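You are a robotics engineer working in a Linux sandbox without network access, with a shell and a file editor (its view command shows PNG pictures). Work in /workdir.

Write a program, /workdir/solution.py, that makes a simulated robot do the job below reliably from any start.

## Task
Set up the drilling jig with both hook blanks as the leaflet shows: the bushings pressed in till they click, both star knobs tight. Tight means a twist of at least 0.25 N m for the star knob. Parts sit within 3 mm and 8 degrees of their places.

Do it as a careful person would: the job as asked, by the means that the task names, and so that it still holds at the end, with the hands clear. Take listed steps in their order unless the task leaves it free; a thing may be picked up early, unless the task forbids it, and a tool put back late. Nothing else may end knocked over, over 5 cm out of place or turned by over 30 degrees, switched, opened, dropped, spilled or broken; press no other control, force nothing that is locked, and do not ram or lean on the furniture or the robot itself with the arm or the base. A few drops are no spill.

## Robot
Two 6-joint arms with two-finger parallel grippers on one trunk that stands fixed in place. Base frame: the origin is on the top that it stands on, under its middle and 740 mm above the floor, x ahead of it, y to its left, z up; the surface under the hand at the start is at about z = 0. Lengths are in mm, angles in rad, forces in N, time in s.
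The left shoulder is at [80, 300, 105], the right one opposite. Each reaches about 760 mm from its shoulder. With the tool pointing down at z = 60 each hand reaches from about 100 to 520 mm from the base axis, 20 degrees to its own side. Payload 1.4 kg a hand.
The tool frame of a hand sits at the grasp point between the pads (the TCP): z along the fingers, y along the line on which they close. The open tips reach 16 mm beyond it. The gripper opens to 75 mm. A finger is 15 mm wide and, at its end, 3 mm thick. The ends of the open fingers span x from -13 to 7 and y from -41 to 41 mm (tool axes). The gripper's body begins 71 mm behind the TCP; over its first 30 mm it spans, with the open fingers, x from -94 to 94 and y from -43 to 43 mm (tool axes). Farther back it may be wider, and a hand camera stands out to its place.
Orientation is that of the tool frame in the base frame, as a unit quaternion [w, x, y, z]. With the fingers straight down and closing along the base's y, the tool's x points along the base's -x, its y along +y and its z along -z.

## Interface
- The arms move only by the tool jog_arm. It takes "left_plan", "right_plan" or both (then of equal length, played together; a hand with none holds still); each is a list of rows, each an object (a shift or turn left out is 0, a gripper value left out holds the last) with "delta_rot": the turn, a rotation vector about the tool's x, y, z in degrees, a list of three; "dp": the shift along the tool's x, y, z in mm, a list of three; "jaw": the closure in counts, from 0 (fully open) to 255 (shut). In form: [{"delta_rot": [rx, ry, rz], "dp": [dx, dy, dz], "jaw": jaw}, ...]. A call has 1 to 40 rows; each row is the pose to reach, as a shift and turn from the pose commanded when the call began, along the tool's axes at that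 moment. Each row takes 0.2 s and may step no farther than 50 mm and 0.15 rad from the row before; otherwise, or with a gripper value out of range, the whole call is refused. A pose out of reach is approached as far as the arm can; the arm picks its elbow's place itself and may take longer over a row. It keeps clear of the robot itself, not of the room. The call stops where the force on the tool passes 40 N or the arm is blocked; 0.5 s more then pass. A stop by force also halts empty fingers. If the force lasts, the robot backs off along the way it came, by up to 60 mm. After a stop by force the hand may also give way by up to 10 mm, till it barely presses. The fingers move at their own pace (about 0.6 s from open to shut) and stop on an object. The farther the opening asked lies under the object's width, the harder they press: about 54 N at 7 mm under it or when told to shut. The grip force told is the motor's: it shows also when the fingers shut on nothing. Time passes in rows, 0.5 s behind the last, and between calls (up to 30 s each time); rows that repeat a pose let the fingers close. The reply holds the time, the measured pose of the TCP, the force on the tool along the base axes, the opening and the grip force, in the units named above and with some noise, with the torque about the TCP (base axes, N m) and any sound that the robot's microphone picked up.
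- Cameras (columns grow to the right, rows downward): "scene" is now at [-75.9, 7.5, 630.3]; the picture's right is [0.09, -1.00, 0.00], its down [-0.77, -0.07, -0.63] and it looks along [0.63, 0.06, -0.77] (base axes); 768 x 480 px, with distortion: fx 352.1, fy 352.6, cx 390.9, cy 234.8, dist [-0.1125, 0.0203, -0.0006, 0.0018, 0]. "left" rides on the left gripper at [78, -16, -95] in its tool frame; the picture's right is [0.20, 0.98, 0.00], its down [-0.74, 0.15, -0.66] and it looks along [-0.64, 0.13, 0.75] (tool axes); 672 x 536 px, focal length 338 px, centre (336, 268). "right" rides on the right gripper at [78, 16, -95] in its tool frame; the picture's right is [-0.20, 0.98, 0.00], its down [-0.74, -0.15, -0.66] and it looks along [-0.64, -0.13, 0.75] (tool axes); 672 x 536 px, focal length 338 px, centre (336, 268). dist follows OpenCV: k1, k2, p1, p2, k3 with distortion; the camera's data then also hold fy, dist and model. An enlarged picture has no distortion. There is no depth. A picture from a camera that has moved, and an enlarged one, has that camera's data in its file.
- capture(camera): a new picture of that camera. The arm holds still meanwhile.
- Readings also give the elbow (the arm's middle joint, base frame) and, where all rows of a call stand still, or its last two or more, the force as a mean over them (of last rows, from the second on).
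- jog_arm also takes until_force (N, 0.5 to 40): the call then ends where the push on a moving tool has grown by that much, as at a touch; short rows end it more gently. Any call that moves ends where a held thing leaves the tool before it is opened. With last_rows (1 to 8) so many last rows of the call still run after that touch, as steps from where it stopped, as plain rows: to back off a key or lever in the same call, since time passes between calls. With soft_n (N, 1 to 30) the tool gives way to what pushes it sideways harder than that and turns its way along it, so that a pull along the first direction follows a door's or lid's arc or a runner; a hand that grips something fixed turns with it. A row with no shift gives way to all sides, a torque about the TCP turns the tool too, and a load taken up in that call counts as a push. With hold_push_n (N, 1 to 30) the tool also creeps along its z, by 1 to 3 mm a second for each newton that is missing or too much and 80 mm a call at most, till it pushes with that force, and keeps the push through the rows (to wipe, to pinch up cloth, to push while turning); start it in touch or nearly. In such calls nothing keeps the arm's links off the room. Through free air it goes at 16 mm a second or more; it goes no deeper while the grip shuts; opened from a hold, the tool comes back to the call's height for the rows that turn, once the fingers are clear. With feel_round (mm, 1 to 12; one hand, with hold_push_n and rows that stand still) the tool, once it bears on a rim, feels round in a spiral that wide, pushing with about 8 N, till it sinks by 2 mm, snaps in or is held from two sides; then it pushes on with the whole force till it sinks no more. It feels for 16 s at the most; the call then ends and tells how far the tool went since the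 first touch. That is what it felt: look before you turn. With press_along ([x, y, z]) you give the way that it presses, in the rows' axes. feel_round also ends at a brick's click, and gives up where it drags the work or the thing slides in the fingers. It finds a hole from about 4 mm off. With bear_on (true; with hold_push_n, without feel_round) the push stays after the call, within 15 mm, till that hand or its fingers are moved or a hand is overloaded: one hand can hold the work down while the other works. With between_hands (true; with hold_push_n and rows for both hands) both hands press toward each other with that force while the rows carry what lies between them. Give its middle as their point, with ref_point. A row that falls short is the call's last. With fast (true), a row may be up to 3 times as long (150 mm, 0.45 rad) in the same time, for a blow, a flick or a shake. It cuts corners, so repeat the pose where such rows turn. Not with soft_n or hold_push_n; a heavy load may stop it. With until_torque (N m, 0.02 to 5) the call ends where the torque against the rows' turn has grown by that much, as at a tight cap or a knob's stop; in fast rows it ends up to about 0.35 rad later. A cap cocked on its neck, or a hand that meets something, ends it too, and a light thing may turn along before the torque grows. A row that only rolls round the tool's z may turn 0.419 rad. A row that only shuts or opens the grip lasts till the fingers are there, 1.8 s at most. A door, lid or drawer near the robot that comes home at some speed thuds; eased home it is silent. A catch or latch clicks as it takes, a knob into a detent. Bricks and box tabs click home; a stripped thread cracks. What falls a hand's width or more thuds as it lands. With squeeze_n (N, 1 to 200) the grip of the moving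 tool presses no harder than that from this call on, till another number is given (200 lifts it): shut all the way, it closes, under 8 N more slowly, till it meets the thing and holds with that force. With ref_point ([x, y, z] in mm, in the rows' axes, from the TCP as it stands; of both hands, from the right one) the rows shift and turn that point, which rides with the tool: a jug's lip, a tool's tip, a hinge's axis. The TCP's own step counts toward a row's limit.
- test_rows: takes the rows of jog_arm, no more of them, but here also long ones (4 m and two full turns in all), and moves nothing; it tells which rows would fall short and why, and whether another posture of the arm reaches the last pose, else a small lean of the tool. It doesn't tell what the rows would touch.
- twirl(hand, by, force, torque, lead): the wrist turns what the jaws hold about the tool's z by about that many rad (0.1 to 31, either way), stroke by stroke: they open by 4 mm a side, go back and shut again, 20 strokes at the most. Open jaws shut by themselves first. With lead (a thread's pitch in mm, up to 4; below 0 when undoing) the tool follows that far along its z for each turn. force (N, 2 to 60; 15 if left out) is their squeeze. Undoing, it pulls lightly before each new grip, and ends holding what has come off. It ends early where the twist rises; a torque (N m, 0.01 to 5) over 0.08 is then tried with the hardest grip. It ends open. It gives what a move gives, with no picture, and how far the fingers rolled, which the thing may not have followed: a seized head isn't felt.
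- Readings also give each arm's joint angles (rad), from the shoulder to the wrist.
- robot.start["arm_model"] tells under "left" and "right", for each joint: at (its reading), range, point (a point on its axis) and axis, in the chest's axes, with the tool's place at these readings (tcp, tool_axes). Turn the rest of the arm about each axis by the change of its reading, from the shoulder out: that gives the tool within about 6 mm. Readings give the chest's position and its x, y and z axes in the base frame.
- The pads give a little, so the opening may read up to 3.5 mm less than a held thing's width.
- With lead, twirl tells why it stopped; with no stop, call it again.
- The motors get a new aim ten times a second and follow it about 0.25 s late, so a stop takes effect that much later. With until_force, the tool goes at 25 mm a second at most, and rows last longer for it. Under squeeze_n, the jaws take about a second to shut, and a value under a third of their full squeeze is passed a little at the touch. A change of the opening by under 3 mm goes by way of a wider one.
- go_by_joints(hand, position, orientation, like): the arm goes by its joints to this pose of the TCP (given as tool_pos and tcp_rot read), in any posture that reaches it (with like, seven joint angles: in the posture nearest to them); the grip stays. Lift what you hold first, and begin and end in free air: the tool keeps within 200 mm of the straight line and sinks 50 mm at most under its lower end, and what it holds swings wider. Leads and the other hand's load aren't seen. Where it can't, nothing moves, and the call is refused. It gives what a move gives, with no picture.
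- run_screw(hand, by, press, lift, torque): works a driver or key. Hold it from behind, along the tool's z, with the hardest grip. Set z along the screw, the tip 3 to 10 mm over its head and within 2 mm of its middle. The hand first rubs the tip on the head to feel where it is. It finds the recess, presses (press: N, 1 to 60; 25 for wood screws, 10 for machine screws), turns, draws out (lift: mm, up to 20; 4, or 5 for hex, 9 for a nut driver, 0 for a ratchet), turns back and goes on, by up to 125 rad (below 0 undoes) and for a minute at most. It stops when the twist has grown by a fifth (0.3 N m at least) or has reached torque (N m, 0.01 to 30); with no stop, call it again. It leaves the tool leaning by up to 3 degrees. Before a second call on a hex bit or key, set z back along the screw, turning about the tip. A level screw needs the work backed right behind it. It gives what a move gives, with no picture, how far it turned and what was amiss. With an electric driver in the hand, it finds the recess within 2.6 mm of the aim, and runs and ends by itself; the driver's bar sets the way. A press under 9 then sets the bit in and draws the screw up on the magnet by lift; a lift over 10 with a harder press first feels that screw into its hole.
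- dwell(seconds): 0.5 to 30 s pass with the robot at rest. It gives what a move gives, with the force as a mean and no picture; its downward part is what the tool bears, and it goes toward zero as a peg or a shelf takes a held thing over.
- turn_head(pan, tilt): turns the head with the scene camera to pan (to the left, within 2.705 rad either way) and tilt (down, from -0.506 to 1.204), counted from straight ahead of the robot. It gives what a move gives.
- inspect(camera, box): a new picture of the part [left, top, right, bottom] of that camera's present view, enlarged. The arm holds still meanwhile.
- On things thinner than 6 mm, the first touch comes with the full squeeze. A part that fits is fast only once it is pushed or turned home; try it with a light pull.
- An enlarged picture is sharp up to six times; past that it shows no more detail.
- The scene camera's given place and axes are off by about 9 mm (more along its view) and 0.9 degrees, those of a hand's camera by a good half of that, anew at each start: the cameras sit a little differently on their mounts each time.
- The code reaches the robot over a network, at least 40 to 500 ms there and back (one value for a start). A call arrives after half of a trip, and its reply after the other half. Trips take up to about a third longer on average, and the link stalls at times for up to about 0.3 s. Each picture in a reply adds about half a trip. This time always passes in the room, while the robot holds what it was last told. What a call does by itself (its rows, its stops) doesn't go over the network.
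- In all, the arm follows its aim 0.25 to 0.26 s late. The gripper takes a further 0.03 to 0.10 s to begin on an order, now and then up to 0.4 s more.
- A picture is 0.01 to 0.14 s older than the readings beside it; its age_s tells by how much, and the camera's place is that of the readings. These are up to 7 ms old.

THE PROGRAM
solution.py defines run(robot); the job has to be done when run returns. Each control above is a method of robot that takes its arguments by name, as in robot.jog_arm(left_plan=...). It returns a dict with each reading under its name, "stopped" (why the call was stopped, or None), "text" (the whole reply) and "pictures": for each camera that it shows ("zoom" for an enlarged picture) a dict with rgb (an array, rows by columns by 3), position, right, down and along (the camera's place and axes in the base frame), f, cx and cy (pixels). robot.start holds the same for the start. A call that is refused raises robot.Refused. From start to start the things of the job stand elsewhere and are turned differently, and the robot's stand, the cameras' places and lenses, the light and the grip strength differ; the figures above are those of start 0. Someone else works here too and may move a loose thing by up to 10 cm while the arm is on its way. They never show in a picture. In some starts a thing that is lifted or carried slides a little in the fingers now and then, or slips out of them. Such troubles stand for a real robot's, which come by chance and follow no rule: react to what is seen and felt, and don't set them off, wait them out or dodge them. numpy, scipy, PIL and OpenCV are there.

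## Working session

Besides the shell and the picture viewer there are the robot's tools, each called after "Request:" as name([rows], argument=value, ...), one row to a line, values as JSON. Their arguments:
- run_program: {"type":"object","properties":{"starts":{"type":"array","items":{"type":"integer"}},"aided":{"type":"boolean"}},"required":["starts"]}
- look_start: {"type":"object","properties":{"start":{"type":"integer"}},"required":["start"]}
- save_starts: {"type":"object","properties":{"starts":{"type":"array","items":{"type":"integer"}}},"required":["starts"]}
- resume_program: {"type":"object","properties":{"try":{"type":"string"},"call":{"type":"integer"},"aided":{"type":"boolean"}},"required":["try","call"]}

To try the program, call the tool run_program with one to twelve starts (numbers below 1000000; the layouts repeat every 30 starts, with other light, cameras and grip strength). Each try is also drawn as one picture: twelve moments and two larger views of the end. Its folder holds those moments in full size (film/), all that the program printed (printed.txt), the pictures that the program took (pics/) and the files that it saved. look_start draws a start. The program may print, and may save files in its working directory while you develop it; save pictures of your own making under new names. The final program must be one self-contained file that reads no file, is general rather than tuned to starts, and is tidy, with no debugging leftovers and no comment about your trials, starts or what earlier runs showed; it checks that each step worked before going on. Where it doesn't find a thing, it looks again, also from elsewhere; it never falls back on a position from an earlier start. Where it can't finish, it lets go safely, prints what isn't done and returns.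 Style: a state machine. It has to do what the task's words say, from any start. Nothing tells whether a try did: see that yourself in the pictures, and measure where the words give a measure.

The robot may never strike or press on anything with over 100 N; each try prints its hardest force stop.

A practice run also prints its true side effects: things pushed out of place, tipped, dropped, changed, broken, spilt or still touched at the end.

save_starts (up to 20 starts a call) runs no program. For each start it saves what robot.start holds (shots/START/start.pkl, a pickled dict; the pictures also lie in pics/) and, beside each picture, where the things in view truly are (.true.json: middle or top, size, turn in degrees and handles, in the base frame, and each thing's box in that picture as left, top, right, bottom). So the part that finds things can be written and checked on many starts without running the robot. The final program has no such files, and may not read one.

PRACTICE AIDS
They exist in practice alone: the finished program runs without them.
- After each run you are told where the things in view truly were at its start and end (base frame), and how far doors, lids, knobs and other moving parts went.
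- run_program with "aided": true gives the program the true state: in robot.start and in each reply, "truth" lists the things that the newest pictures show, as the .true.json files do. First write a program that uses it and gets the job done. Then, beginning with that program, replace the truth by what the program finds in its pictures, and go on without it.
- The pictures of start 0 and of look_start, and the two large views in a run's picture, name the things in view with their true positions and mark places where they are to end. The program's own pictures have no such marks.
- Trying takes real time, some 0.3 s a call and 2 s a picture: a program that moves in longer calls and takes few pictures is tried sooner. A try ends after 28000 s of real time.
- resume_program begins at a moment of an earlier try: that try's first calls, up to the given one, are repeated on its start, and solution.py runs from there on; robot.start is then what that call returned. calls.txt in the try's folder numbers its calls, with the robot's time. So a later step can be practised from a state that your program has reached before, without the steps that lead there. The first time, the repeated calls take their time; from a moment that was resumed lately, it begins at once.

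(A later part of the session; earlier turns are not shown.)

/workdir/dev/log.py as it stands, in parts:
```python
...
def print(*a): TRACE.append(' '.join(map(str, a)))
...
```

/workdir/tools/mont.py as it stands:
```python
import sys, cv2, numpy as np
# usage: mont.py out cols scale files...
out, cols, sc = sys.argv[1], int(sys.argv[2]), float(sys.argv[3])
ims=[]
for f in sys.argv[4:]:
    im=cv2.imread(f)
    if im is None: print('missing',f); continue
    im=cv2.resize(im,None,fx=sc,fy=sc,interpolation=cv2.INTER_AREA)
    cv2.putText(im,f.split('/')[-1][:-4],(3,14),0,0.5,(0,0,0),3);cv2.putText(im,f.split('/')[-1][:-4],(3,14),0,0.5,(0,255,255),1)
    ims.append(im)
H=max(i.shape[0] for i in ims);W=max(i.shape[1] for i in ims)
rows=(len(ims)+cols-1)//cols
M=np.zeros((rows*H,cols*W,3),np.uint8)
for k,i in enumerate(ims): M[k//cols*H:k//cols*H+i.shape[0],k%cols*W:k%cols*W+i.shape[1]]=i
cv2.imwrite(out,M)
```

View /workdir/runs/041_start334/film.png

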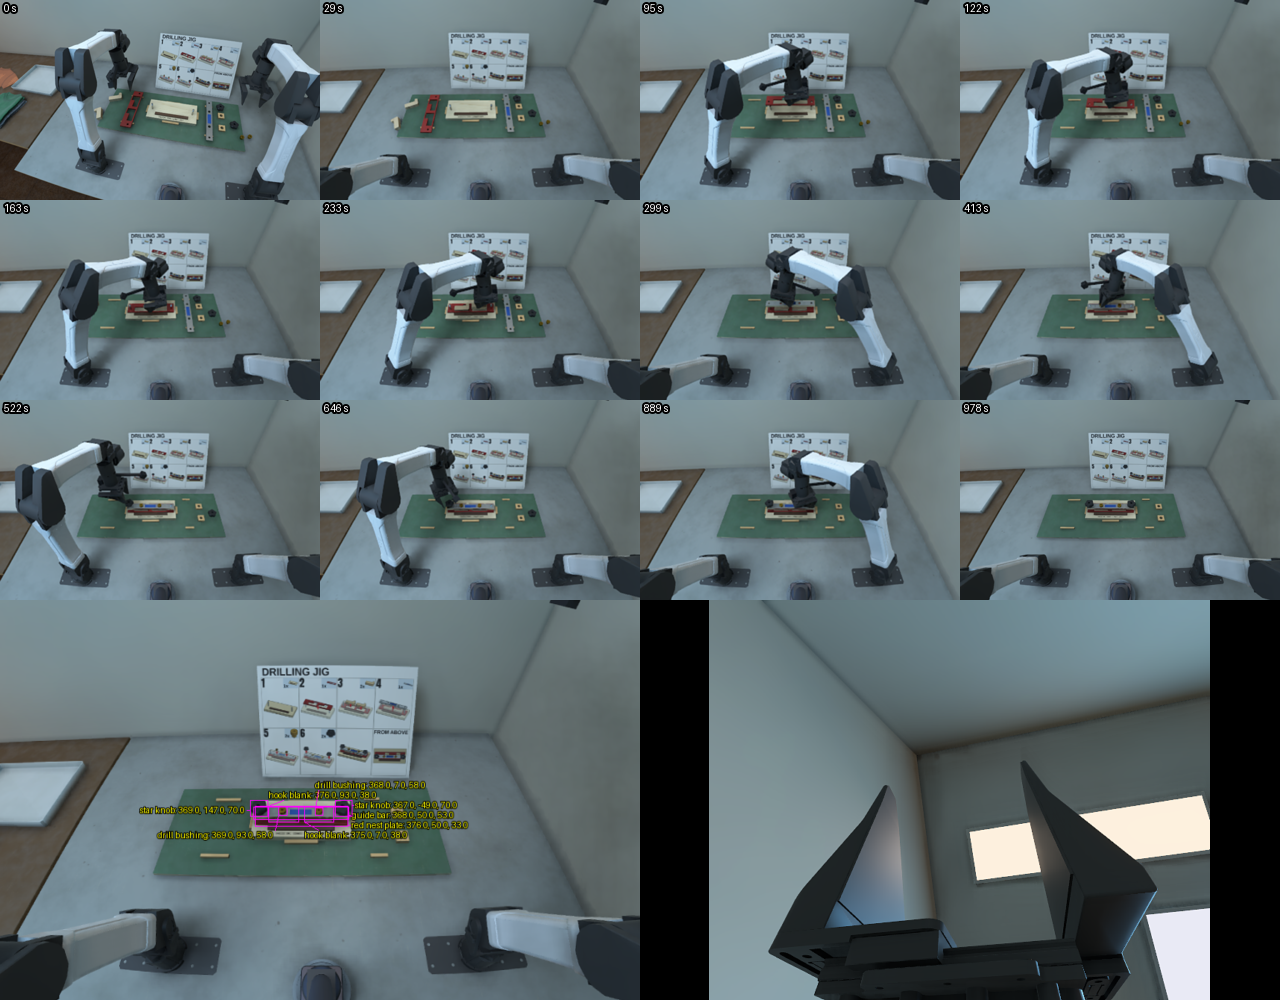

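```bash
cd /workdir && cat src/a_math.py src/b_shape.py src/c_models.py
```

```text
"""Sets up the drilling jig as its leaflet shows.

All that is known of the room is kept as solids in the frame of the build
board. Cameras, arms and parts are located by fitting these solids to the edges
in the pictures, and each part is steered onto its seat under the hand's camera.
"""

import contextlib
import enum
import itertools
import math
from collections import Counter
from dataclasses import dataclass, replace

import cv2
import numpy as np
from scipy.spatial import ConvexHull
from scipy.spatial.transform import Rotation

# ---------------------------------------------------------------------------
# Poses (4 x 4 matrices, millimetres)
# ---------------------------------------------------------------------------

DEG = math.pi / 180
UP = np.array([0.0, 0.0, 1.0])
X, Y, Z = 0, 1, 2
inv = np.linalg.inv
norm = np.linalg.norm


class Trouble(Exception):
    """A step did not go as intended."""


class NoWay(Trouble):
    """A move was not begun, as the arm cannot make it."""


# Odd pictures and readings can make the sums fail too.
FAILURES = (Trouble, ArithmeticError, LookupError, ValueError, cv2.error)


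def pose(position=(0, 0, 0), rotation=None):
    T = np.eye(4)
    T[:3, 3] = position
    if rotation is not None:
        T[:3, :3] = rotation
    return T


def shift(x=0.0, y=0.0, z=0.0):
    return pose((x, y, z))


def turn(axis, angle):
    """Rotation about X, Y or Z; an array of angles gives an array of poses."""
    c, s = np.cos(angle), np.sin(angle)
    i, j = (axis + 1) % 3, (axis + 2) % 3
    T = np.zeros(np.shape(angle) + (4, 4)) + np.eye(4)
    T[..., i, i], T[..., i, j], T[..., j, i], T[..., j, j] = c, -s, s, c
    return T


def rot_matrix(vector):
    return cv2.Rodrigues(np.asarray(vector, float))[0]


def rot_vector(T):
    return Rotation.from_matrix(T[..., :3, :3]).as_rotvec()


def about(point, vector, move=(0, 0, 0)):
    """Turn by a rotation vector about a point, then shift."""
    R = rot_matrix(vector)
    return pose(point - R @ point + move, R)


def apply(T, points):
    """Move points by a pose, or a list of points by each of many poses."""
    origin = T[:3, 3] if T.ndim == 2 else T[..., None, :3, 3]
    return np.asarray(points, float) @ np.swapaxes(T[..., :3, :3], -1, -2) + origin


def heading(T):
    return math.atan2(T[1, 0], T[0, 0])


def angle_between(a, b):
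    return math.atan2(norm(np.cross(a, b)), np.dot(a, b))


def turn_onto(a, b):
    """The shortest rotation vector that takes direction a to direction b."""
    axis = np.cross(a, b)
    return axis / max(norm(axis), 1e-12) * angle_between(a, b)


def gap(A, B):
    """Distance and angle between poses."""
    cos = (np.sum(A[..., :3, :3] * B[..., :3, :3], (-1, -2)) - 1) / 2
    return norm(A[..., :3, 3] - B[..., :3, 3], axis=-1), np.arccos(np.clip(cos, -1, 1))


def between(A, B, count):
    """Poses in so many even steps along the straight line from A to B."""
    vector, move = rot_vector(B @ inv(A)), B[:3, 3] - A[:3, 3]
    return np.array([about(A[:3, 3], vector * k, move * k) @ A for k in np.arange(1, count + 1) / count])



# ---------------------------------------------------------------------------
# Solids
# ---------------------------------------------------------------------------

# Log brightness, redness and blueness of each material, and their spreads.
PALETTE = {
    'unknown': (4.80, -0.10, -0.10, 3.00, 3.00, 3.00),
    'robot': (4.80, -0.10, -0.10, 3.00, 3.00, 3.00),
    'table': (5.00, -0.19, -0.02, 0.40, 0.08, 0.08),
    'paper': (5.30, -0.19, 0.00, 0.40, 0.10, 0.10),
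    'board': (4.58, -0.41, -0.17, 0.40, 0.10, 0.09),
    'base': (5.15, -0.10, -0.17, 0.50, 0.09, 0.11),
    'cleat': (4.90, 0.00, -0.31, 0.50, 0.11, 0.13),
    'fence': (4.37, 0.05, -0.20, 0.40, 0.15, 0.13),
    'red': (4.35, 0.64, -0.07, 0.50, 0.25, 0.15),
    'blank': (4.80, -0.07, -0.21, 0.60, 0.10, 0.14),
    'steel': (4.95, -0.15, -0.07, 0.55, 0.12, 0.13),
    'blue': (4.66, -0.55, 0.51, 0.40, 0.20, 0.20),
    'brass': (4.25, 0.03, -1.00, 0.60, 0.25, 0.35),
    'black': (4.00, -0.20, 0.00, 0.50, 0.12, 0.13),
    'foot': (4.39, -0.19, 0.02, 0.45, 0.10, 0.10),
    'finger': (3.90, -0.20, 0.03, 0.50, 0.11, 0.11),
}
MATERIALS = list(PALETTE)
COLOURS = np.array(list(PALETTE.values()), np.float32)


def rectangle(x0, x1, y0, y1):
    return np.array([(x0, y0), (x1, y0), (x1, y1), (x0, y1)], float)


def arc(x, y, radius, start, end, count):
    a = np.linspace(start, end, count) * DEG
    return np.stack([x + radius * np.cos(a), y + radius * np.sin(a)], 1)


def circle(radius, x=0.0, y=0.0, count=28):
    return arc(x, y, radius, 0, 360, count + 1)[:-1]


def inset(outline, by):
    """A counter-clockwise outline with its sides moved inward."""
    side = np.roll(outline, -1, 0) - outline
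    inward = np.stack([-side[:, 1], side[:, 0]], 1) / norm(side, axis=1)[:, None]
    before = np.roll(inward, 1, 0)
    return outline + by * (inward + before) / (1 + np.sum(inward * before, 1))[:, None]


def ring(outline, z):
    return np.column_stack([outline, np.full(len(outline), float(z))])


def walls(outline, z0, z1, bevel=0.0):
    """The rings of an upright prism, with bevelled rims if asked."""
    if not bevel:
        return [ring(outline, z0), ring(outline, z1)]
    rim = inset(outline, bevel)
    return [ring(rim, z0), ring(outline, z0 + abs(bevel)), ring(outline, z1 - abs(bevel)), ring(rim, z1)]


def turned(profile, x=0.0, y=0.0):
    """The rings of a lathe part from its (radius, z) profile."""
    return [ring(circle(r, x, y), z) for r, z in profile]


def block(material, x0, x1, y0, y1, z0, z1):
    return material, walls(rectangle(*sorted((x0, x1)), *sorted((y0, y1))), z0, z1), []


def lattice(low, high, spacing):
    """Points at most so far apart that fill a box."""
    axes = [np.linspace(a, b, math.ceil((b - a) / spacing) + 1) for a, b in zip(low, high)]
    return np.stack(np.meshgrid(*axes), -1).reshape(-1, len(axes))


class Shape:
    """Solids made of stacked rings, with sample points along their edges.

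    Each solid is (material, rings, bores); a bore is a stack of rings too.
    """

    def __init__(self, solids, spacing=1.5):
        self.faces, materials, stacks = [], [], []
        for material, rings, bores in solids:
            bottom, top = [], []
            for k, stack in enumerate([rings, *bores]):
                first = sum(len(r) for r in stacks)
                stacks.extend(stack)
                index = first + np.arange(len(stack) * len(stack[0])).reshape(len(stack), -1)
                index = index[:, ::-1] if k else index
                bottom.append(index[0, ::-1])
                top.append(index[-1])
                for low, high in zip(index, index[1:]):
                    quads = np.stack([low, np.roll(low, -1), np.roll(high, -1), high], 1)
                    self.faces.extend([quad] for quad in quads)
            self.faces.extend([bottom, top])
            materials.extend([MATERIALS.index(material)] * (len(self.faces) - len(materials)))
        self.vertices = np.vstack(stacks)
        self.materials = np.array(materials)
        corners = [self.vertices[loops[0]] for loops in self.faces]
        self.middles = np.array([c.mean(0) for c in corners])
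        normals = np.array([np.cross(c, np.roll(c, -1, 0)).sum(0) for c in corners])
        self.normals = normals / norm(normals, axis=1)[:, None]
        self._sample_edges(spacing)

    def _sample_edges(self, spacing):
        owner = {(a, b): k for k, loops in enumerate(self.faces) for loop in loops
                 for a, b in zip(loop, np.roll(loop, -1))}
        edges = np.array([(a, b, k, owner[b, a]) for (a, b), k in owner.items() if a < b])
        span = self.vertices[edges[:, 1]] - self.vertices[edges[:, 0]]
        length = norm(span, axis=1)
        counts = np.maximum(np.round(length / spacing), 1).astype(int)
        self.edge_of = np.repeat(np.arange(len(edges)), counts)
        self.fraction = np.concatenate([(np.arange(n) + 0.5) / n for n in counts])[:, None]
        self.ends = edges[self.edge_of, :2]
        self.sides = edges[self.edge_of, 2:]
        self.points = self.vertices[self.ends[:, 0]] + self.fraction * span[self.edge_of]
        self.tangents = (span / length[:, None])[self.edge_of]
        bend = np.sum(self.normals[self.sides[:, 0]] * self.normals[self.sides[:, 1]], 1)
        self.sharp = bend < math.cos(35 * DEG)

# ---------------------------------------------------------------------------
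# The workplace, in the frame of the build board (origin on the table under its middle)
# ---------------------------------------------------------------------------

BOTH = (1, -1)
BOARD_SIZE, BOARD_TOP = (260, 680), 11.0
BASE_TOP, STUD_TOP = 29.0, 70.0
STUD_X, STUD_Y = -5.0, 98.0
RAILS_Y, RAIL_TOP = (200, -180), 19.0
THREAD_LENGTH, LEAD = 7.3, 1.25 / (2 * math.pi)     # the lead is in mm for each rad
BASE_PLACE = shift(15)

TABLE = Shape([block('table', -415, 370, -600, 600, -20, 0)], 200)
SURROUNDS = Shape([block('unknown', 355, 420, -700, 700, 0, 700), block('unknown', -480, 420, -700, -590, 0, 700),
                   block('unknown', -480, 420, 610, 700, 0, 80)], 200)
BOARD = Shape([block('board', -130, 130, -340, 340, 0, BOARD_TOP)], 2.5)
FITTINGS = Shape([solid for s in BOTH for solid in (
    block('cleat', -7, 37, s * 121, s * 131, BOARD_TOP, 19.2),
    block('cleat', 15 + s * 56, 15 + s * 66, -40, 40, BOARD_TOP, 19.2),
    block('cleat', s * 80, s * 88, 166, 234, BOARD_TOP, RAIL_TOP),
    block('cleat', s * 80, s * 88, -200, -160, BOARD_TOP, RAIL_TOP),
    ('cleat', walls(rectangle(s * 35 - 15, s * 35 + 15, -255, -225), BOARD_TOP, 22),
     [walls(circle(6.9, s * 35, -240), BOARD_TOP, 22)]))])
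BASE = Shape([block('base', -55, 55, -120, 120, BOARD_TOP, BASE_TOP),
              block('fence', -38, -23.4, -79.8, 79.8, BASE_TOP - 1, 34.1),
              *(('steel', turned([(3.95, BASE_TOP), (3.95, STUD_TOP - 0.9), (3.05, STUD_TOP)], STUD_X, s * STUD_Y), [])
                for s in BOTH)])
# The leaflet leans back. Only its lower margin is free of pictures that could be taken for parts.
LEAFLET_SECTIONS = [ring(rectangle(150 * k, 150 * k + 4, -210, 210), 265 * k) for k in (0, 0.14, 1)]
LEAFLET = Shape([('paper', LEAFLET_SECTIONS[:2], []), ('unknown', LEAFLET_SECTIONS[1:], [])], 200)
LEAFLET_OUTLINE = Shape([('paper', LEAFLET_SECTIONS[::2], [])], 4)

# ---------------------------------------------------------------------------
# The robot's outward shape
# ---------------------------------------------------------------------------

POST = Shape([('robot', [*turned([(58, 0), (58, 20), (36, 24)]), ring(circle(36, -150), 480)], [])], 200)
PEDESTAL = Shape([('robot', turned([(37, -105), (37, -70), (48, -60), (48, 60)]), [])], 200)
FOOT_CORNERS = ((27, 92, 0), (-27, 92, 90), (-27, -92, 180), (27, -92, 270))
FOOT = Shape([('foot', walls(np.vstack([arc(x, y, 8, a, a + 90, 4) for x, y, a in FOOT_CORNERS]), -105, -104.6), [])], 2.5)
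LIMBS = [Shape([block('robot', *box)], 200) for box in (
    (-45, 45, -48, 48, -40, 310), (-45, 285, -45, 45, -40, 105), (-40, 105, -45, 45, -110, 40), (-95, 110, -50, 50, -190, -60))]

TIP = 16.0
FULL_OPENING = 75.0
# Sections of a finger in the tool frame: z, back and front x, inner and outer y from the pad.
FINGER_SECTIONS = np.array([(-60.8, -88.0, 4.0, 5.45, 25.2), (-48.7, -63.4, 6.0, 3.07, 23.2),
                            (-11.4, -28.7, 6.66, 0.64, 7.05), (11.6, -8.7, 6.3, -0.25, 3.3),
                            (TIP, -3.4, 5.85, 0.0, 2.64)])
PALM = Shape([block('finger', -92, 4, -45, 45, -100, -70)], 200)


def finger_shape(side, with_carriage):
    rings = [ring(rectangle(back, front, *sorted((side * inner, side * outer))), z)
             for z, back, front, inner, outer in FINGER_SECTIONS]
    carriage = [block('finger', -15.8, 6.3, -35.4 * side, 22.9 * side, -68.8, -63)] if with_carriage else []
    return Shape([('finger', rings, []), *carriage], 1.0)


FINGERS = {(side, carriage): finger_shape(side, carriage) for side in BOTH for carriage in (False, True)}


def finger_points(opening, levels):
    """Points on both fingers' sections at these levels."""
    points = []
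    for z in levels:
        back, front, inner, outer = (np.interp(z, FINGER_SECTIONS[:, 0], column) for column in FINGER_SECTIONS.T[1:])
        points.append(lattice((back, inner + opening / 2, z), (front, outer + opening / 2, z), 7 - z / 8))
    points = np.vstack(points)
    return np.vstack([points, points * (1, -1, 1)])


def hand_points(side, opening):
    """Points on the fingertips, on the rest of the fingers, and on the body and its camera."""
    body = np.vstack([lattice((-92, -45, -100), (6, 45, -70), 30), lattice((-80, -36, -170), (-8, 36, -130), 40),
                      lattice((66, -14, -116), (94, 14, -90), 14) - (0, 16 * side, 0)])
    return finger_points(opening, (TIP, 11.6, 6)), finger_points(opening, (-2, -11, -23, -36, -49, -61)), body


# ---------------------------------------------------------------------------
# The parts: their shapes, their symmetries and the ways to grip them
# ---------------------------------------------------------------------------

LEAN_STEP = 7.5 * DEG
LEANS = np.arange(0, 360, 7.5) * DEG


@dataclass
class Pinch:
    """The fingers close along an axis of the part through a centre, from any side round that axis."""
    centre: tuple
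    axis: int
    width: float
    depths: tuple       # how far the tips may reach past the centre, best first
    cost: float = 0.0   # only from a pinch that costs nothing does a part go onto the jig

    def opening(self, skew=0.0):
        return min(self.width + 13 + 35 * abs(skew), FULL_OPENING)

    def fits(self, opening):
        """Whether fingers that have shut to this opening hold the part."""
        return -5.5 < opening - self.width < 3


@dataclass
class Grip:
    tool: np.ndarray    # in the part's frame
    pinch: Pinch
    cost: float


class Kind:
    """A kind of part. Its frame lies in its middle, with z up as it sits in the jig."""

    def __init__(self, name, solids, pieces, fold, pinches, rests, spacing=1.5, spins=(np.eye(4),)):
        self.name, self.shape = name, Shape(solids, spacing)
        self.spins = spins      # turns that its silhouette does not tell apart
        self.pieces = [np.vstack(rings) for rings in pieces]
        # A part is known by the colour of its last solid; where that does not show, by its body's.
        self.material = solids[-1][0]
        self.marks = {self.material: [np.vstack(solids[-1][1])], solids[0][0]: self.pieces}
        self.round = fold > 2
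        self.twins = turn(Z, np.arange(fold) * 360 / fold * DEG)
        self.rests = rests
        self.size = np.ptp(self.shape.vertices, axis=0)
        self.radius = norm(self.shape.vertices, axis=1).max()
        self.long = self.radius > 60
        self.bulk = lattice(-self.size / 2, self.size / 2, 10)
        self.attitudes = list(self._attitudes(fold))
        hulls = [ConvexHull(piece).equations for piece in self.pieces]
        self.grips = [self._grip(pinch, flip, rank, lean, hulls) for pinch in pinches
                      for flip in (BOTH if fold == 1 or pinch.axis == Z else (1,))
                      for rank in range(len(pinch.depths)) for lean in LEANS]

    def _attitudes(self, fold):
        """The ways in which the part may lie, each with its odds."""
        if self.round:
            tilts = [turn(Y, tilt * DEG) for tilt in (0, 25, 50, 75, 100, 125, 155, 180)]
        else:
            tilts = [turn(X, tilt * DEG) for tilt in ((0, 90, 270) if self.long else (0, 90, 180, 270))]
        for number, tilt in enumerate(tilts):
            count = max(round(16 * norm(tilt[:2, 2])), 1) if self.round else round(self.radius / 1.5 / fold)
            for yaw in np.arange(count) * 360 / count / (1 if self.round else fold):
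                yield turn(Z, yaw * DEG) @ tilt, 0.95 if number else 1.0

    @staticmethod
    def _grip(pinch, flip, rank, lean, hulls):
        y, z = flip * np.eye(3)[pinch.axis], -np.eye(3)[Y if pinch.axis == Z else Z]
        square = pose(pinch.centre, np.stack([np.cross(y, z), y, z], 1))
        tool = square @ turn(Y, lean) @ shift(z=pinch.depths[rank] - TIP)
        fingers = apply(tool, finger_points(pinch.width + 4, (TIP, 10, 4, -2, -8, -14, -20, -30, -40)))
        blocked = any(np.any(np.all(fingers @ hull[:, :3].T + hull[:, 3] < 1, 1)) for hull in hulls)
        return Grip(tool, pinch, math.inf if blocked else 0.6 * rank + pinch.cost)

    def lowest(self, T):
        return apply(T, self.shape.vertices)[:, 2].min()

    def highest(self, T):
        return apply(T, self.shape.vertices)[:, 2].max()

    def clearance(self, T):
        """How far the fingers have to rise from a grip to be clear of the part."""
        return self.highest(T) - T[2, 3] + 12

    def nearest_twin(self, goal, T):
        """Of the poses that look just like the goal, the one that T reaches with the least turn."""
        if self.round:
            return pose(goal[:3, 3], rot_matrix(turn_onto(T[:3, 2], goal[:3, 2])) @ T[:3, :3])
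        twins = goal @ self.twins
        return twins[np.argmin(gap(twins, T)[1])]


ROLLS = turn(X, np.array([0, 22, -22, 45, -45]) * DEG)


def long_pinches(middle, width, thickness, depths):
    """Across the middle; or beside it, which leaves the middle to the other hand."""
    across = [Pinch((x, 0, 0), Y, width, depths[::2], abs(x) / 15) for x in (45, -45, 85, -85)]
    flat = [Pinch((x, width / 2 - 5, 0), Z, thickness, (6, 0), 3) for x in (45, -45)]
    return [Pinch((middle, 0, 0), Y, width, depths), *across, *flat]


def nest_plate():
    outside = walls(rectangle(-112, 112, -26, 26), -4, 4)
    holes = [walls(circle(4.6, s * STUD_Y, -8), -4, 4) for s in BOTH]
    pocket = np.array([(-35.7, -20.7), (35.7, -20.7), (35.7, 20.7), (5, 20.7), (5, 4.7), (-35.7, 4.7)])
    pockets = [walls(pocket + (s * 43, 0), -4, 4) for s in BOTH]
    frame = [(-112, 112, -26, -19), (-112, 112, 3, 26), (-112, -79, -26, 26), (-7, 7, -26, 26), (79, 112, -26, 26)]
    through_pockets = Pinch((0, -8, 0), X, 14.6, (2.5, 0.5), 6)
    return Kind('nest plate', [('red', outside, holes + pockets)], [walls(rectangle(*box), -4, 4) for box in frame], 1,
                [*long_pinches(-2, 52, 8, (2.5, 1.2, 0, -1)), through_pockets], [np.eye(4)], spins=ROLLS)


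def guide_bar():
    outside = walls(rectangle(-112, 112, -14, 14), -5, 5)
    holes = [walls(circle(r, s * x), -5, 5) for s in BOTH for r, x in ((4.3, STUD_Y), (6, 43))]
    return Kind('guide bar', [('steel', outside, holes), block('blue', -26, 26, -8, 8, 4.8, 5.1)], [outside], 2,
                long_pinches(0, 28, 10, (3.3, 2, 0.5)), [np.eye(4)], spins=ROLLS)


def hook_blank():
    heel, tip = arc(28, -13, 7, -90, 0, 6), arc(27.2, 12.2, 7.8, 0, 170, 11)
    outline = np.vstack([[(-35, -20)], heel, tip, arc(11.3, 12.7, 8.9, -12, -80, 5), [(10.5, 3.8), (-35, 3.8)]])
    shank, hook = np.vstack([[(-35, -20)], heel, [(35, 3.8), (-35, 3.8)]]), np.vstack([[(16, 3.8), (35, 3.8)], tip])
    pinches = [Pinch((-6, -8, 4.5), Y, 24, (3.8, 2.3, 0.8)), Pinch((-25, -8, 4.5), Y, 24, (4, 1), 3), Pinch((25, 0, 4.5), Y, 40, (4, 1), 3),
               Pinch((0, -8, 0), Z, 19, (5,), 3), Pinch((0, -4.5, 0), X, 70, (5, 3), 7)]
    return Kind('hook blank', [('blank', walls(outline, -9.4, 9.4), [])],
                [walls(shank, -9.4, 9.4), walls(hook, -9.4, 9.4)], 1, pinches, [np.eye(4), turn(X, 90 * DEG)], 1.0)


def drill_bushing():
    outside = turned([(4.8, -9), (6, -7.8), (6, 0), (8.2, 0), (9, 0.8), (9, 8.2), (8.2, 9)])
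    bore = turned([(3.2, -9), (2.5, -8.3), (2.5, 8.3), (3.2, 9)])
    pinches = [Pinch((0, 0, 4.8), Y, 18, (2.6, 1.3)), Pinch((0, 0, -4.5), Y, 12, (2.6, 1.3), 3), Pinch((0, 0, 0), Z, 18, (2,), 5)]
    return Kind('drill bushing', [('brass', outside, [bore])], [outside[:3], outside[3:]], 24,
                pinches, [np.eye(4), turn(Y, 90 * DEG)], 0.6)


def star_knob():
    def section(z, radius, lobes=0.0):
        a = np.arange(40) * 9 * DEG
        return ring(circle(1, count=40) * (radius + lobes * np.cos(5 * a))[:, None], z - 12.5)

    outside = [section(0, 10.3), section(10.5, 10.3), section(10.5, 16.5, 1.7), section(12.9, 19, 1.7),
               section(21.8, 19, 1.7), section(25, 16.5, 1.7)]
    bore = turned([(4.2, -12.5), (4.2, 11.6), (5.1, 12.5)])
    pinches = [Pinch((0, 0, 5), Y, 40, (6.5, 3.5)), Pinch((0, 0, 0), Z, 25, (6, 2), 5), Pinch((0, 0, -10.5), Y, 20.6, (4, 2), 6)]
    return Kind('star knob', [('black', outside, [bore])], [outside[:2], outside[2:]], 20,
                pinches, [np.eye(4), turn(Y, 90 * DEG)], 1.0, turn(Z, np.array([0, 24, 48]) * DEG))


KINDS = PLATE, BLANK, BAR, BUSHING, KNOB = nest_plate(), hook_blank(), guide_bar(), drill_bushing(), star_knob()


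@dataclass(eq=False)
class Thing:
    name: str
    shape: Shape
    pose: np.ndarray
    kind: Kind = None


@dataclass(eq=False)
class Seat:
    """A place in the jig, given in the frame of the base or of the part that carries it."""
    name: str
    kind: Kind
    host: str
    place: np.ndarray
    entry: float        # how far over its place the part first meets the jig
    let_go: float = 0.0  # how far over its place the fingers have to leave it
    leeway: tuple = (3, 3)  # how far beside and over its place it may then seem to lie
    part: Thing = None
    done: bool = False
    fast: bool = False  # whether a bushing has clicked, or a knob is tight


def leaflet_steps():
    """The seats in the leaflet's order, the left one of a pair first."""
    sides = (('left', 1), ('right', -1))
    return [
        Seat('nest plate', PLATE, 'base', shift(STUD_X + 8, 0, 33) @ turn(Z, -90 * DEG), 41, 4),
        *(Seat(f'{name} blank', BLANK, 'nest plate', shift(-43 * s, 0, 5.5), 8, 0.5) for name, s in sides),
        Seat('guide bar', BAR, 'base', shift(STUD_X, 0, 53) @ turn(Z, -90 * DEG), 22),
        *(Seat(f'{name} bushing', BUSHING, 'guide bar', shift(-43 * s, 0, 5), 9, 0, (3, 7)) for name, s in sides),
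        *(Seat(f'{name} knob', KNOB, 'base', shift(STUD_X, STUD_Y * s, 70.5), 12, THREAD_LENGTH, (8, 13)) for name, s in sides)]
```

```bash
cd /workdir && ls runs/041_start334/pics | head -30; ls runs/041_start334/pics | wc -l; ls view exp | head -80; cat shots/0/*scene*.true.json 2>/dev/null | head -80 || ls shots/0
```

```text
000_left.json
000_left.png
000_right.json
000_right.png
000_scene.json
000_scene.png
006_zoom.json
006_zoom.png
009_left.json
009_left.png
010_left.json
010_left.png
012_left.json
012_left.png
017_right.json
017_right.png
018_right.json
018_right.png
020_right.json
020_right.png
023_zoom.json
023_zoom.png
024_zoom.json
024_zoom.png
025_zoom.json
025_zoom.png
028_left.json
028_left.png
031_zoom.json
031_zoom.png
244
exp:
base.py
e1.py
e2.py
e3.py
e4.py
kin.py
util.py

view:
a.png
b.png
c.png
m0.png
m1.png
m2.png
m3.png
m4.png
```

```bash
cd /workdir && cat src/g_plan.py src/e_world.py
```

```text
# ---------------------------------------------------------------------------
# Planning: which arm takes a part by which grip, and where it is put down on
# the way if no single grip brings it to its seat
# ---------------------------------------------------------------------------

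Goal = enum.Enum('Goal', 'SEAT GROUND HAND')
STAND_OFF = 70.0    # how far a hand keeps back from a part in the other hand, before and after its grip


@dataclass
class Transfer:
    arm: Arm
    pinch: Pinch
    pick: np.ndarray    # poses of the tool
    put: np.ndarray
    goal: Goal
    skew: float = 0.0   # by how much the shutting fingers have to turn the part square

    @property
    def opening(self):
        return self.pinch.opening(self.skew)


class Planner:
    RELAY_COST = 12.0
    SKEWS = np.array([0, 15, -15, 30, -30]) * DEG

    def __init__(self, world, arms, part, seat):
        self.arms, self.part, self.kind = arms, part, part.kind
        self.terrain = world.terrain(without=part)
        self.trunk = np.array([thing.pose[:2, 3] for thing in world.things.values() if thing.shape in (POST, PEDESTAL)])
        self.tools = np.array([grip.tool for grip in self.kind.grips])
        self.costs = np.array([grip.cost for grip in self.kind.grips])
        fit = np.array([not grip.pinch.cost and -grip.tool[2, 2] > math.cos(31 * DEG) for grip in self.kind.grips])
        costs, self.puts = self.holds(shift(z=seat.let_go) @ world.seat_pose(seat), seat.entry + 6 - seat.let_go)
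        self.onward = np.where(fit, costs, math.inf)
        self.final = np.isfinite(self.onward)
        self.has_relays, self.choices = False, 0

    def holds(self, T, rise=None, skew=0.0):
        """For each arm and grip: what it costs to hold the part at T and a little higher, and the tool's pose."""
        rise = rise or self.kind.clearance(T)
        tools = (T @ self.kind.twins)[:, None] @ (self.tools @ turn(Z, skew))
        openings = np.array([grip.pinch.opening(skew) for grip in self.kind.grips])
        lengthwise = np.array([grip.pinch.axis == X for grip in self.kind.grips])
        steep, askew = -tools[..., 2, 2], np.abs(tools[..., 2, 1])
        usable = (steep > 0.6) & ((openings < FULL_OPENING) & ~lengthwise | (skew == 0))
        upright = np.where(usable, self.costs + 9 * (1 - steep) + 12 * askew ** 2, math.inf)
        costs = np.array([upright] * len(self.arms))
        for arm, cost in zip(self.arms, costs):
            for opening in np.unique(openings):
                live = np.isfinite(cost) & (openings == opening)
                cost[live] += self.strain(arm, tools[live], rise, opening)
        twin, grips = costs.argmin(1), np.arange(len(self.tools))
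        return costs.min(1), tools[twin, grips]

    def strain(self, arm, tools, rise, opening):
        q = arm.solve(tools)
        higher = arm.solve(shift(z=rise) @ tools)
        free, clear = (np.minimum(measure(q), measure(higher)) for measure in (arm.slack, arm.body_room))
        cost = 3 * np.maximum(1 - free / 0.3, 0) ** 2 + 0.15 * np.maximum(NEAR_TRUNK - clear, 0) + 0.05 * np.abs(q[:, 5])
        cost[(free < 0.07) | (clear < 3)] = math.inf
        for mishap in arm.mishaps:
            distance, angle = gap(tools, mishap)
            cost += 8 * np.exp(-(distance / 40) ** 2 - (angle / (20 * DEG)) ** 2)
        for margins, penalty in ((TIGHT, math.inf), (EASY, 2.0)):
            live = np.isfinite(cost)
            cost[live] += np.where(arm.room(self.terrain, q[live], opening, margins) < 0, penalty, 0)
        return cost

    def strain_with_stand_off(self, arm, tools):
        strains = [self.strain(arm, tools.reshape(-1, 4, 4) @ shift(z=-back), 0, FULL_OPENING) for back in (0, STAND_OFF)]
        return np.max(strains, 0).reshape(tools.shape[:-2])

    def pointing(self, point, distance, opening, leans, moves=(np.eye(4),)):
        """The arm and the pose of its tool that best point the fingers at a point from a distance, through all the moves."""
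        leaned = turn(Y, math.pi + np.array(leans) * DEG) @ shift(z=-distance)
        tools = (pose(point) @ turn(Z, LEANS[::2])[:, None] @ leaned).reshape(-1, 4, 4)
        strains = [[self.strain(arm, move @ tools, 25, opening) for arm in self.arms] for move in moves]
        costs = np.max(strains, 0) + 20 * (1 + tools[:, 2, 2])
        if not np.isfinite(costs).any():
            raise NoWay(f'no hand can get over the {self.kind.name}')
        arm, best = np.unravel_index(costs.argmin(), costs.shape)
        return self.arms[arm], tools[best]

    def drag(self):
        """The arm, the pose of its shut fingers on the part, and the move to where most grips would reach the part."""
        kind, T = self.kind, self.part.pose
        axis = np.abs(T[Z, :3]).argmax()
        level = about(T[:3, 3], turn_onto(T[:3, axis], UP * np.sign(T[Z, axis]))) @ T

        def grips_after(move):
            if self.terrain.height(apply(between(level, move @ level, 4), kind.shape.points), -3).max() > T[Z, 3]:
                return 0
            drop = kind.lowest(level) - self.terrain.height(apply(move, T[:3, 3]))
            return np.isfinite(self.holds(shift(z=-drop) @ move @ level)[0]).sum()

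        moves = [shift(*xy) for length in (20, 35, 55) for xy in circle(length, count=12)]
        for along, move in itertools.product((0, 0.4, -0.4), sorted(filter(grips_after, moves), key=grips_after, reverse=True)):
            spot = T[:3, 3] + T[:3, X] * (1, 1, 0) * along * kind.size[X] + UP * kind.size[Z] / 2
            with contextlib.suppress(NoWay):
                return *self.pointing(spot, TIP, 0, range(-48, 49, 8), (np.eye(4), move)), move
        raise NoWay(f'the {kind.name} cannot be drawn clear')

    def resting_places(self):
        """Poses on free, level ground, or on a free pair of rails, in which the part would stay."""
        kind, upright = self.kind, self.part.pose[2, 2] > 0.3
        for x, y in lattice((-200, -330), (100, 330), 55):
            for number, rest in enumerate(kind.rests[:1] if upright else kind.rests):
                for yaw in [0] if kind.round and number == 0 else range(0, 360, 30):
                    T = shift(x, y) @ turn(Z, yaw * DEG) @ rest
                    ground = self.terrain.height(apply(T, kind.bulk * (0.6 if kind.long else 1.2))).min()
                    if ground < BOARD_TOP + 1 and self.terrain.height(apply(T, kind.bulk), 18).max() < ground + 1:
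                        yield shift(z=ground - kind.lowest(T)) @ T
        for y, yaw in itertools.product(RAILS_Y if kind.long else (), (0, 180)):
            T = shift(0, y, RAIL_TOP + kind.size[Z] / 2) @ turn(Z, yaw * DEG)
            if self.terrain.height(apply(T, kind.bulk), 8).max() < RAIL_TOP + 1:
                yield T

    def disloyalty(self, arm, picks, earlier):
        """A cost for changing an earlier choice, which grows each time."""
        if not earlier:
            return 0.0
        return 2 * self.choices ** 2 * (np.minimum(gap(picks, earlier.pick)[1], 0.6) if arm is earlier.arm else 1)

    def exposure(self, places):
        """A cost for lying near the robot's trunk, where a part that gets moved may end out of reach."""
        return 0.06 * np.maximum(250 - norm(places[:, None, :2, 3] - self.trunk, axis=-1).min(1), 0)

    def add_relays(self):
        """Work back from the seat, through the resting places, to the cost of going on with each grip."""
        places = np.array([] if self.has_relays else list(self.resting_places()))
        self.has_relays = True
        if not len(places):
            return
        picks, tools = map(np.array, zip(*map(self.holds, places)))
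        # A part that is let go a little askew still falls into its resting pose.
        index = np.arange(len(self.tools)).reshape(-1, len(LEANS))
        near = np.array([np.roll(index, steps, 1).ravel() for steps in (0, 1, -1, 2, -2)])
        options = picks[:, :, near] + np.array([0, 2, 2, 4, 4])[:, None]
        puts, leaned = options.min(2), near[options.argmin(2), np.arange(len(self.tools))]
        for _ in range(3):
            remainders = (picks + self.onward).min((1, 2)) + self.exposure(places) + self.RELAY_COST
            totals = puts + remainders[:, None, None]
            for arm, grip in np.argwhere(totals.min(0) < self.onward):
                place = totals[:, arm, grip].argmin()
                self.onward[arm, grip], self.final[arm, grip] = totals[place, arm, grip], False
                self.puts[arm, grip] = tools[place, arm, leaned[place, arm, grip]]

    def transfer(self, earlier=None):
        """The best next transfer, if there is any. If it is for the hand that hovers, the robot has allowed it."""
        rise = shift(z=self.kind.clearance(self.part.pose))
        while (best := self.best_transfer(earlier)) and earlier and best.arm is earlier.arm:
            if all(best.arm.is_allowed(best.arm.solve(tool)) for tool in (best.pick, rise @ best.pick)):
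                break
            best.arm.mishaps.append(best.pick)
        self.choices += 1
        return best

    def best_transfer(self, earlier):
        costs, picks = map(np.array, zip(*(self.holds(self.part.pose, skew=skew) for skew in self.SKEWS)))
        costs += 55 * np.abs(self.SKEWS)[:, None, None]
        for number, arm in enumerate(self.arms):
            costs[:, number] += self.disloyalty(arm, picks[:, number], earlier)
        overturned = self.kind.long and self.part.pose[2, 2] < 0.7
        if not overturned and (costs + self.onward).min() > self.RELAY_COST + 2:
            self.add_relays()
        costs += [0 if grip.pinch.cost else math.inf for grip in self.kind.grips] if overturned else self.onward
        if not np.isfinite(costs).any():
            return None
        skew, arm, grip = best = np.unravel_index(costs.argmin(), costs.shape)
        transfer = replace(self.going_on(arm, grip, picks[best]), skew=self.SKEWS[skew])
        return replace(transfer, goal=Goal.HAND) if overturned else transfer

    def going_on(self, arm, grip, pick):
        """The transfer that begins with the arm and the grip of these numbers."""
        goal = Goal.SEAT if self.final[arm, grip] else Goal.GROUND
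        return Transfer(self.arms[arm], self.kind.grips[grip].pinch, pick, self.puts[arm, grip], goal)

    def meeting(self, giver):
        """The tool's pose that offers the held part's face to the other hand, and that hand's transfer."""
        taker = next(arm for arm in self.arms if arm is not giver)
        middle = pose((giver.model.site[:3, 3] + taker.model.site[:3, 3]) / 2)
        places = middle @ np.array([shift(*offset) for offset in lattice((180, -50, 100), (280, 50, 100), 50)])
        facings = turn(Z, np.arange(-45, 46, 15) * DEG) @ turn(X, giver.side * 90 * DEG)
        offers = ((places[:, None] @ facings)[:, :, None] @ turn(Z, LEANS[::2])).reshape(-1, 4, 4)
        costs = self.strain_with_stand_off(giver, offers @ inv(giver.hold))
        costs[self.terrain.room(apply(offers, self.kind.bulk[::7]), 20, 20) < 0] = math.inf
        offers, costs = offers[np.argsort(costs)[:300]], np.sort(costs)[:300]
        grips = np.flatnonzero((self.costs == 0) & (-self.tools[:, 2, 2] > 0.95))
        picks = (offers[:, None] @ self.kind.twins)[:, :, None] @ self.tools[grips]
        self.add_relays()
        costs = costs[:, None, None] + self.strain_with_stand_off(taker, picks) + self.onward[self.arms.index(taker), grips]
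        if not np.isfinite(costs).any():
            raise NoWay(f'the hands cannot meet to turn the {self.kind.name} over')
        offer, _, grip = best = np.unravel_index(costs.argmin(), costs.shape)
        return offers[offer] @ inv(giver.hold), self.going_on(self.arms.index(taker), grips[grip], picks[best])

    def way_out(self, transfer):
        """The transfer, changed so that it ends with the held part put down nearby, or where it came from."""
        arm, kind = transfer.arm, self.kind
        tools = np.array([T @ kind.twins @ inv(arm.hold) for T in self.resting_places()]).reshape(-1, 4, 4)
        tools = tools[tools[:, 2, 2] < -0.5]
        distance, angle = gap(tools, arm.tool)
        costs = self.strain(arm, shift(z=2) @ tools, 30, transfer.opening) + self.exposure(tools @ arm.hold) + distance / 100 + angle
        return replace(transfer, put=tools[costs.argmin()] if np.isfinite(costs).any() else transfer.pick, goal=Goal.GROUND)


STROKE_STEP = 7.5 * DEG
KNOB_OPENING = 54.0


def plan_stroke(arms, terrain, knob):
    """The arm and the grips, in the knob's frame, of the longest clockwise stroke. Earlier arms are preferred."""
    yaws = turn(Z, -np.arange(96) * STROKE_STEP)
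    best, merit = None, 3
    for rank, arm in enumerate(arms):
        for grip in (grip for grip in KNOB.grips if grip.cost == 0 and -grip.tool[2, 2] > 0.9):
            q = arm.solve(knob @ yaws @ grip.tool)
            free = (arm.slack(q) > 0.08) & (arm.room(terrain, q, KNOB_OPENING, EASY) > 0)
            for start, end in np.flatnonzero(np.diff(np.r_[0, free, 0])).reshape(-1, 2):
                worth = end - start - 8 * rank - 30 * abs(grip.tool[2, 0])
                if worth > merit:
                    best, merit = (arm, (yaws @ grip.tool)[start:end]), worth
    if not best:
        raise Trouble('no arm can turn the knob')
    return best

# ---------------------------------------------------------------------------
# What is where
# ---------------------------------------------------------------------------

class World:
    """The things in the room, as far as they are known."""

    def __init__(self):
        self.things = {}
        self.seats = leaflet_steps()
        for name, shape in (('table', TABLE), ('board', BOARD), ('fittings', FITTINGS)):
            self.add(name, shape, np.eye(4))
        self.add('base', BASE, BASE_PLACE)

    def add(self, name, shape, T, kind=None):
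        self.things[name] = Thing(name, shape, T, kind)
        return self.things[name]

    def add_part(self, kind, T):
        name = next(name for k in range(99) if (name := f'{kind.name} {k}') not in self.things)
        return self.add(name, kind.shape, T, kind)

    def remove(self, thing):
        del self.things[thing.name]

    def bodies(self, without=None):
        return {name: (thing.shape, thing.pose) for name, thing in self.things.items() if thing is not without}

    def seated(self):
        return [seat.part for seat in self.seats if seat.part]

    def loose(self, kind=None):
        return [thing for thing in self.things.values()
                if thing.kind and kind in (None, thing.kind) and thing not in self.seated()]

    def landmarks(self):
        return ['board', 'fittings', 'base', *(part.name for part in self.seated() if not part.kind.round)]

    def host(self, seat):
        return next((other.part for other in self.seats if other.name == seat.host), self.things['base'])

    def seat_pose(self, seat):
        return self.host(seat).pose @ seat.place

    def missing(self, kind):
        return len(self.loose(kind)) < sum(seat.kind is kind and not seat.part for seat in self.seats)

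    def terrain(self, without=None, more=()):
        return Terrain({**self.bodies(without), **dict(more), 'surrounds': (SURROUNDS, np.eye(4))})

    def grounds(self, part=None):
        """What a part may lie on: the terrain with the other loose parts, whose places are less sure, and without."""
        loose = [thing.name for thing in self.loose()]
        return self.terrain(part), Terrain({name: body for name, body in self.bodies(part).items() if name not in loose})


class Terrain:
    """The height of everything, as seen from far above."""

    EYE, CELL = 20000.0, 2.0

    def __init__(self, bodies):
        picture = {'rgb': np.zeros((680, 440, 3)), 'f': self.EYE / self.CELL, 'cx': 240, 'cy': 340}
        self.view = View(picture, shift(z=self.EYE) @ turn(X, 180 * DEG))
        nearness = np.maximum(Drawing(self.view, bodies).nearness, 1 / self.EYE)
        self.maps = {0: (self.EYE - 1 / nearness.astype(float)).astype(np.float32)}

    def height(self, points, margin=0):
        """The highest ground within the margin of each point, sideways; the lowest for a margin below zero."""
        if margin not in self.maps:
            disc = cv2.getStructuringElement(cv2.MORPH_ELLIPSE, (2 * round(abs(margin) / self.CELL) + 1,) * 2)
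            self.maps[margin] = (cv2.dilate if margin > 0 else cv2.erode)(self.maps[0], disc)
        scale = self.view.f / (self.EYE - points[..., 2])
        u = np.clip(points[..., 0] * scale + self.view.centre[0] + 0.5, 0, self.view.width - 1)
        v = np.clip(self.view.centre[1] + 0.5 - points[..., 1] * scale, 0, self.view.height - 1)
        return self.maps[margin][v.astype(int), u.astype(int)]

    def room(self, points, sideways, below):
        """By how much the lowest of the points clears the margins; below zero it does not."""
        return (points[..., 2] - self.height(points, sideways)).min(-1) - below
```

```bash
cd /workdir && python - <<'E'
import json,glob
from PIL import Image
import numpy as np
for f in sorted(glob.glob('runs/041_start334/pics/*.png'))[-14:]: print(f, Image.open(f).size)
print(glob.glob('runs/00[0-4]*/pics/*zoom.png')[:20])
print(glob.glob('shots/0/*'), glob.glob('shots/0/pics/*'))
E
cat shots/0/pics/*scene*.true.json | head -c 2500
```

```text
runs/041_start334/pics/360_right.png (672, 536)
runs/041_start334/pics/361_zoom.png (672, 536)
runs/041_start334/pics/365_right.png (672, 536)
runs/041_start334/pics/422_right.png (672, 536)
runs/041_start334/pics/423_zoom.png (672, 536)
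runs/041_start334/pics/425_right.png (672, 536)
runs/041_start334/pics/445_right.png (672, 536)
runs/041_start334/pics/446_zoom.png (672, 536)
runs/041_start334/pics/449_left.png (672, 536)
runs/041_start334/pics/465_left.png (672, 536)
runs/041_start334/pics/466_zoom.png (672, 536)
runs/041_start334/pics/469_right.png (672, 536)
runs/041_start334/pics/478_right.png (672, 536)
runs/041_start334/pics/479_zoom.png (672, 536)
['runs/003_start0/pics/163_zoom.png', 'runs/003_start0/pics/152_zoom.png', 'runs/003_start0/pics/141_zoom.png', 'runs/003_start0/pics/135_zoom.png', 'runs/003_start0/pics/158_zoom.png', 'runs/003_start0/pics/146_zoom.png', 'runs/004_start8/pics/003_zoom.png', 'runs/004_start13/pics/003_zoom.png', 'runs/004_start0/pics/003_zoom.png', 'runs/001_start0/pics/004_zoom.png', 'runs/001_start0/pics/008_zoom.png', 'runs/001_start0/pics/005_zoom.png', 'runs/001_start0/pics/007_zoom.png', 'runs/001_start0/pics/009_zoom.png', 'runs/001_start0/pics/001_zoom.png', 'runs/001_start0/pics/006_zoom.png', 'runs/001_start0/pics/010_zoom.png', 'runs/001_start0/pics/003_zoom.png', 'runs/001_start0/pics/002_zoom.png']
['shots/0/start.pkl', 'shots/0/pics'] ['shots/0/pics/000_scene.png', 'shots/0/pics/000_left.json', 'shots/0/pics/000_left.png', 'shots/0/pics/000_scene.json', 'shots/0/pics/000_scene.true.json', 'shots/0/pics/000_right.true.json', 'shots/0/pics/000_right.png', 'shots/0/pics/000_left.true.json', 'shots/0/pics/000_right.json']
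{"time_s": 0.0, "things": [{"name": "red nest plate", "centre": [308.0, 248.0, 23.0], "size": [224.0, 52.0, 8.0], "yaw": 0.0, "tilt": 0, "foot_top_z": [19.0, 27.0], "box": [266, 224, 318, 315]}, {"name": "guide bar", "centre": [308.0, -132.0, 24.0], "size": [224.0, 28.0, 10.0], "yaw": 0.0, "tilt": 0, "foot_top_z": [19.0, 29.0], "box": [465, 233, 489, 329]}, {"name": "hook blank", "centre": [148.0, 134.0, 16.0], "size": [70.0, 40.0, 19.0], "yaw": -14.0, "tilt": 10, "foot_top_z": [0.0, 31.0], "box": [324, 322, 352, 366]}, {"name": "hook blank", "centre": [379.0, 426.0, 10.0], "size": [70.0, 40.0, 19.0], "yaw": -16.0, "tilt": 0, "foot_top_z": [0.0, 19.0], "box": [218, 224, 245, 254]}, {"name": "drill bushing", "centre": [318.0, -278.0, 20.0], "size": [18.0, 18.0, 18.0], "yaw": 8.0, "tilt": 0, "foot_top_z": [11.0, 29.0], "box": [541, 271, 551, 282]}, {"name": "star knob", "centre": [158.0, -303.0, 13.0], "size": [39.0, 39.0, 25.0], "yaw": 145.0, "tilt": 0, "foot_top_z": [0.0, 25.0], "box": [561, 340, 584, 363]}, {"name": "drill bushing", "centre": [415.0, 9.0, 20.0], "size": [18.0, 18.0, 18.0], "yaw": -135.0, "tilt": 0, "foot_top_z": [11.0, 29.0], "box": [406, 228, 413, 238]}, {"name": "star knob", "centre": [426.0, -50.0, 24.0], "size": [39.0, 39.0, 25.0], "yaw": -115.0, "tilt": 0, "foot_top_z": [11.0, 36.0], "box": [427, 221, 446, 238]}, {"name": "jig base", "centre": [323.0, 48.0, 41.0], "size": [240.0, 110.0, 59.0], "yaw": -90.0, "tilt": 0, "foot_top_z": [11.0, 70.0], "box": [328, 241, 447, 295]}, {"name": "jig build board", "centre": [308.0, 48.0, 11.0], "size": [680.0, 260.0, 22.0], "yaw": -90.0, "tilt": 0, "foot_top_z": [0.0, 22.0], "box": [224, 220, 566, 344]}, {"name": "drilling jig leaflet", "centre": [577.0, 6.0, 133.0], "size": [420.0, 193.0, 265.0], "yaw": -88.0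, "tilt": 0, "foot_top_z": [0.0, 265.0], "box": [320, 83, 517, 220]}]}
```

```bash
cd /workdir && python tools/mont.py /tmp/m.png 3 0.7 runs/001_start0/pics/00[1-9]_zoom.png && python tools/mont.py /tmp/m2.png 2 1.0 runs/041_start334/pics/478_right.png runs/041_start334/pics/465_left.png $(ls runs/041_start342/pics/*[tt].png | tail -1) $(ls runs/041_start349/pics/*[tt].png | tail -1)
```

```text
(no output)
```

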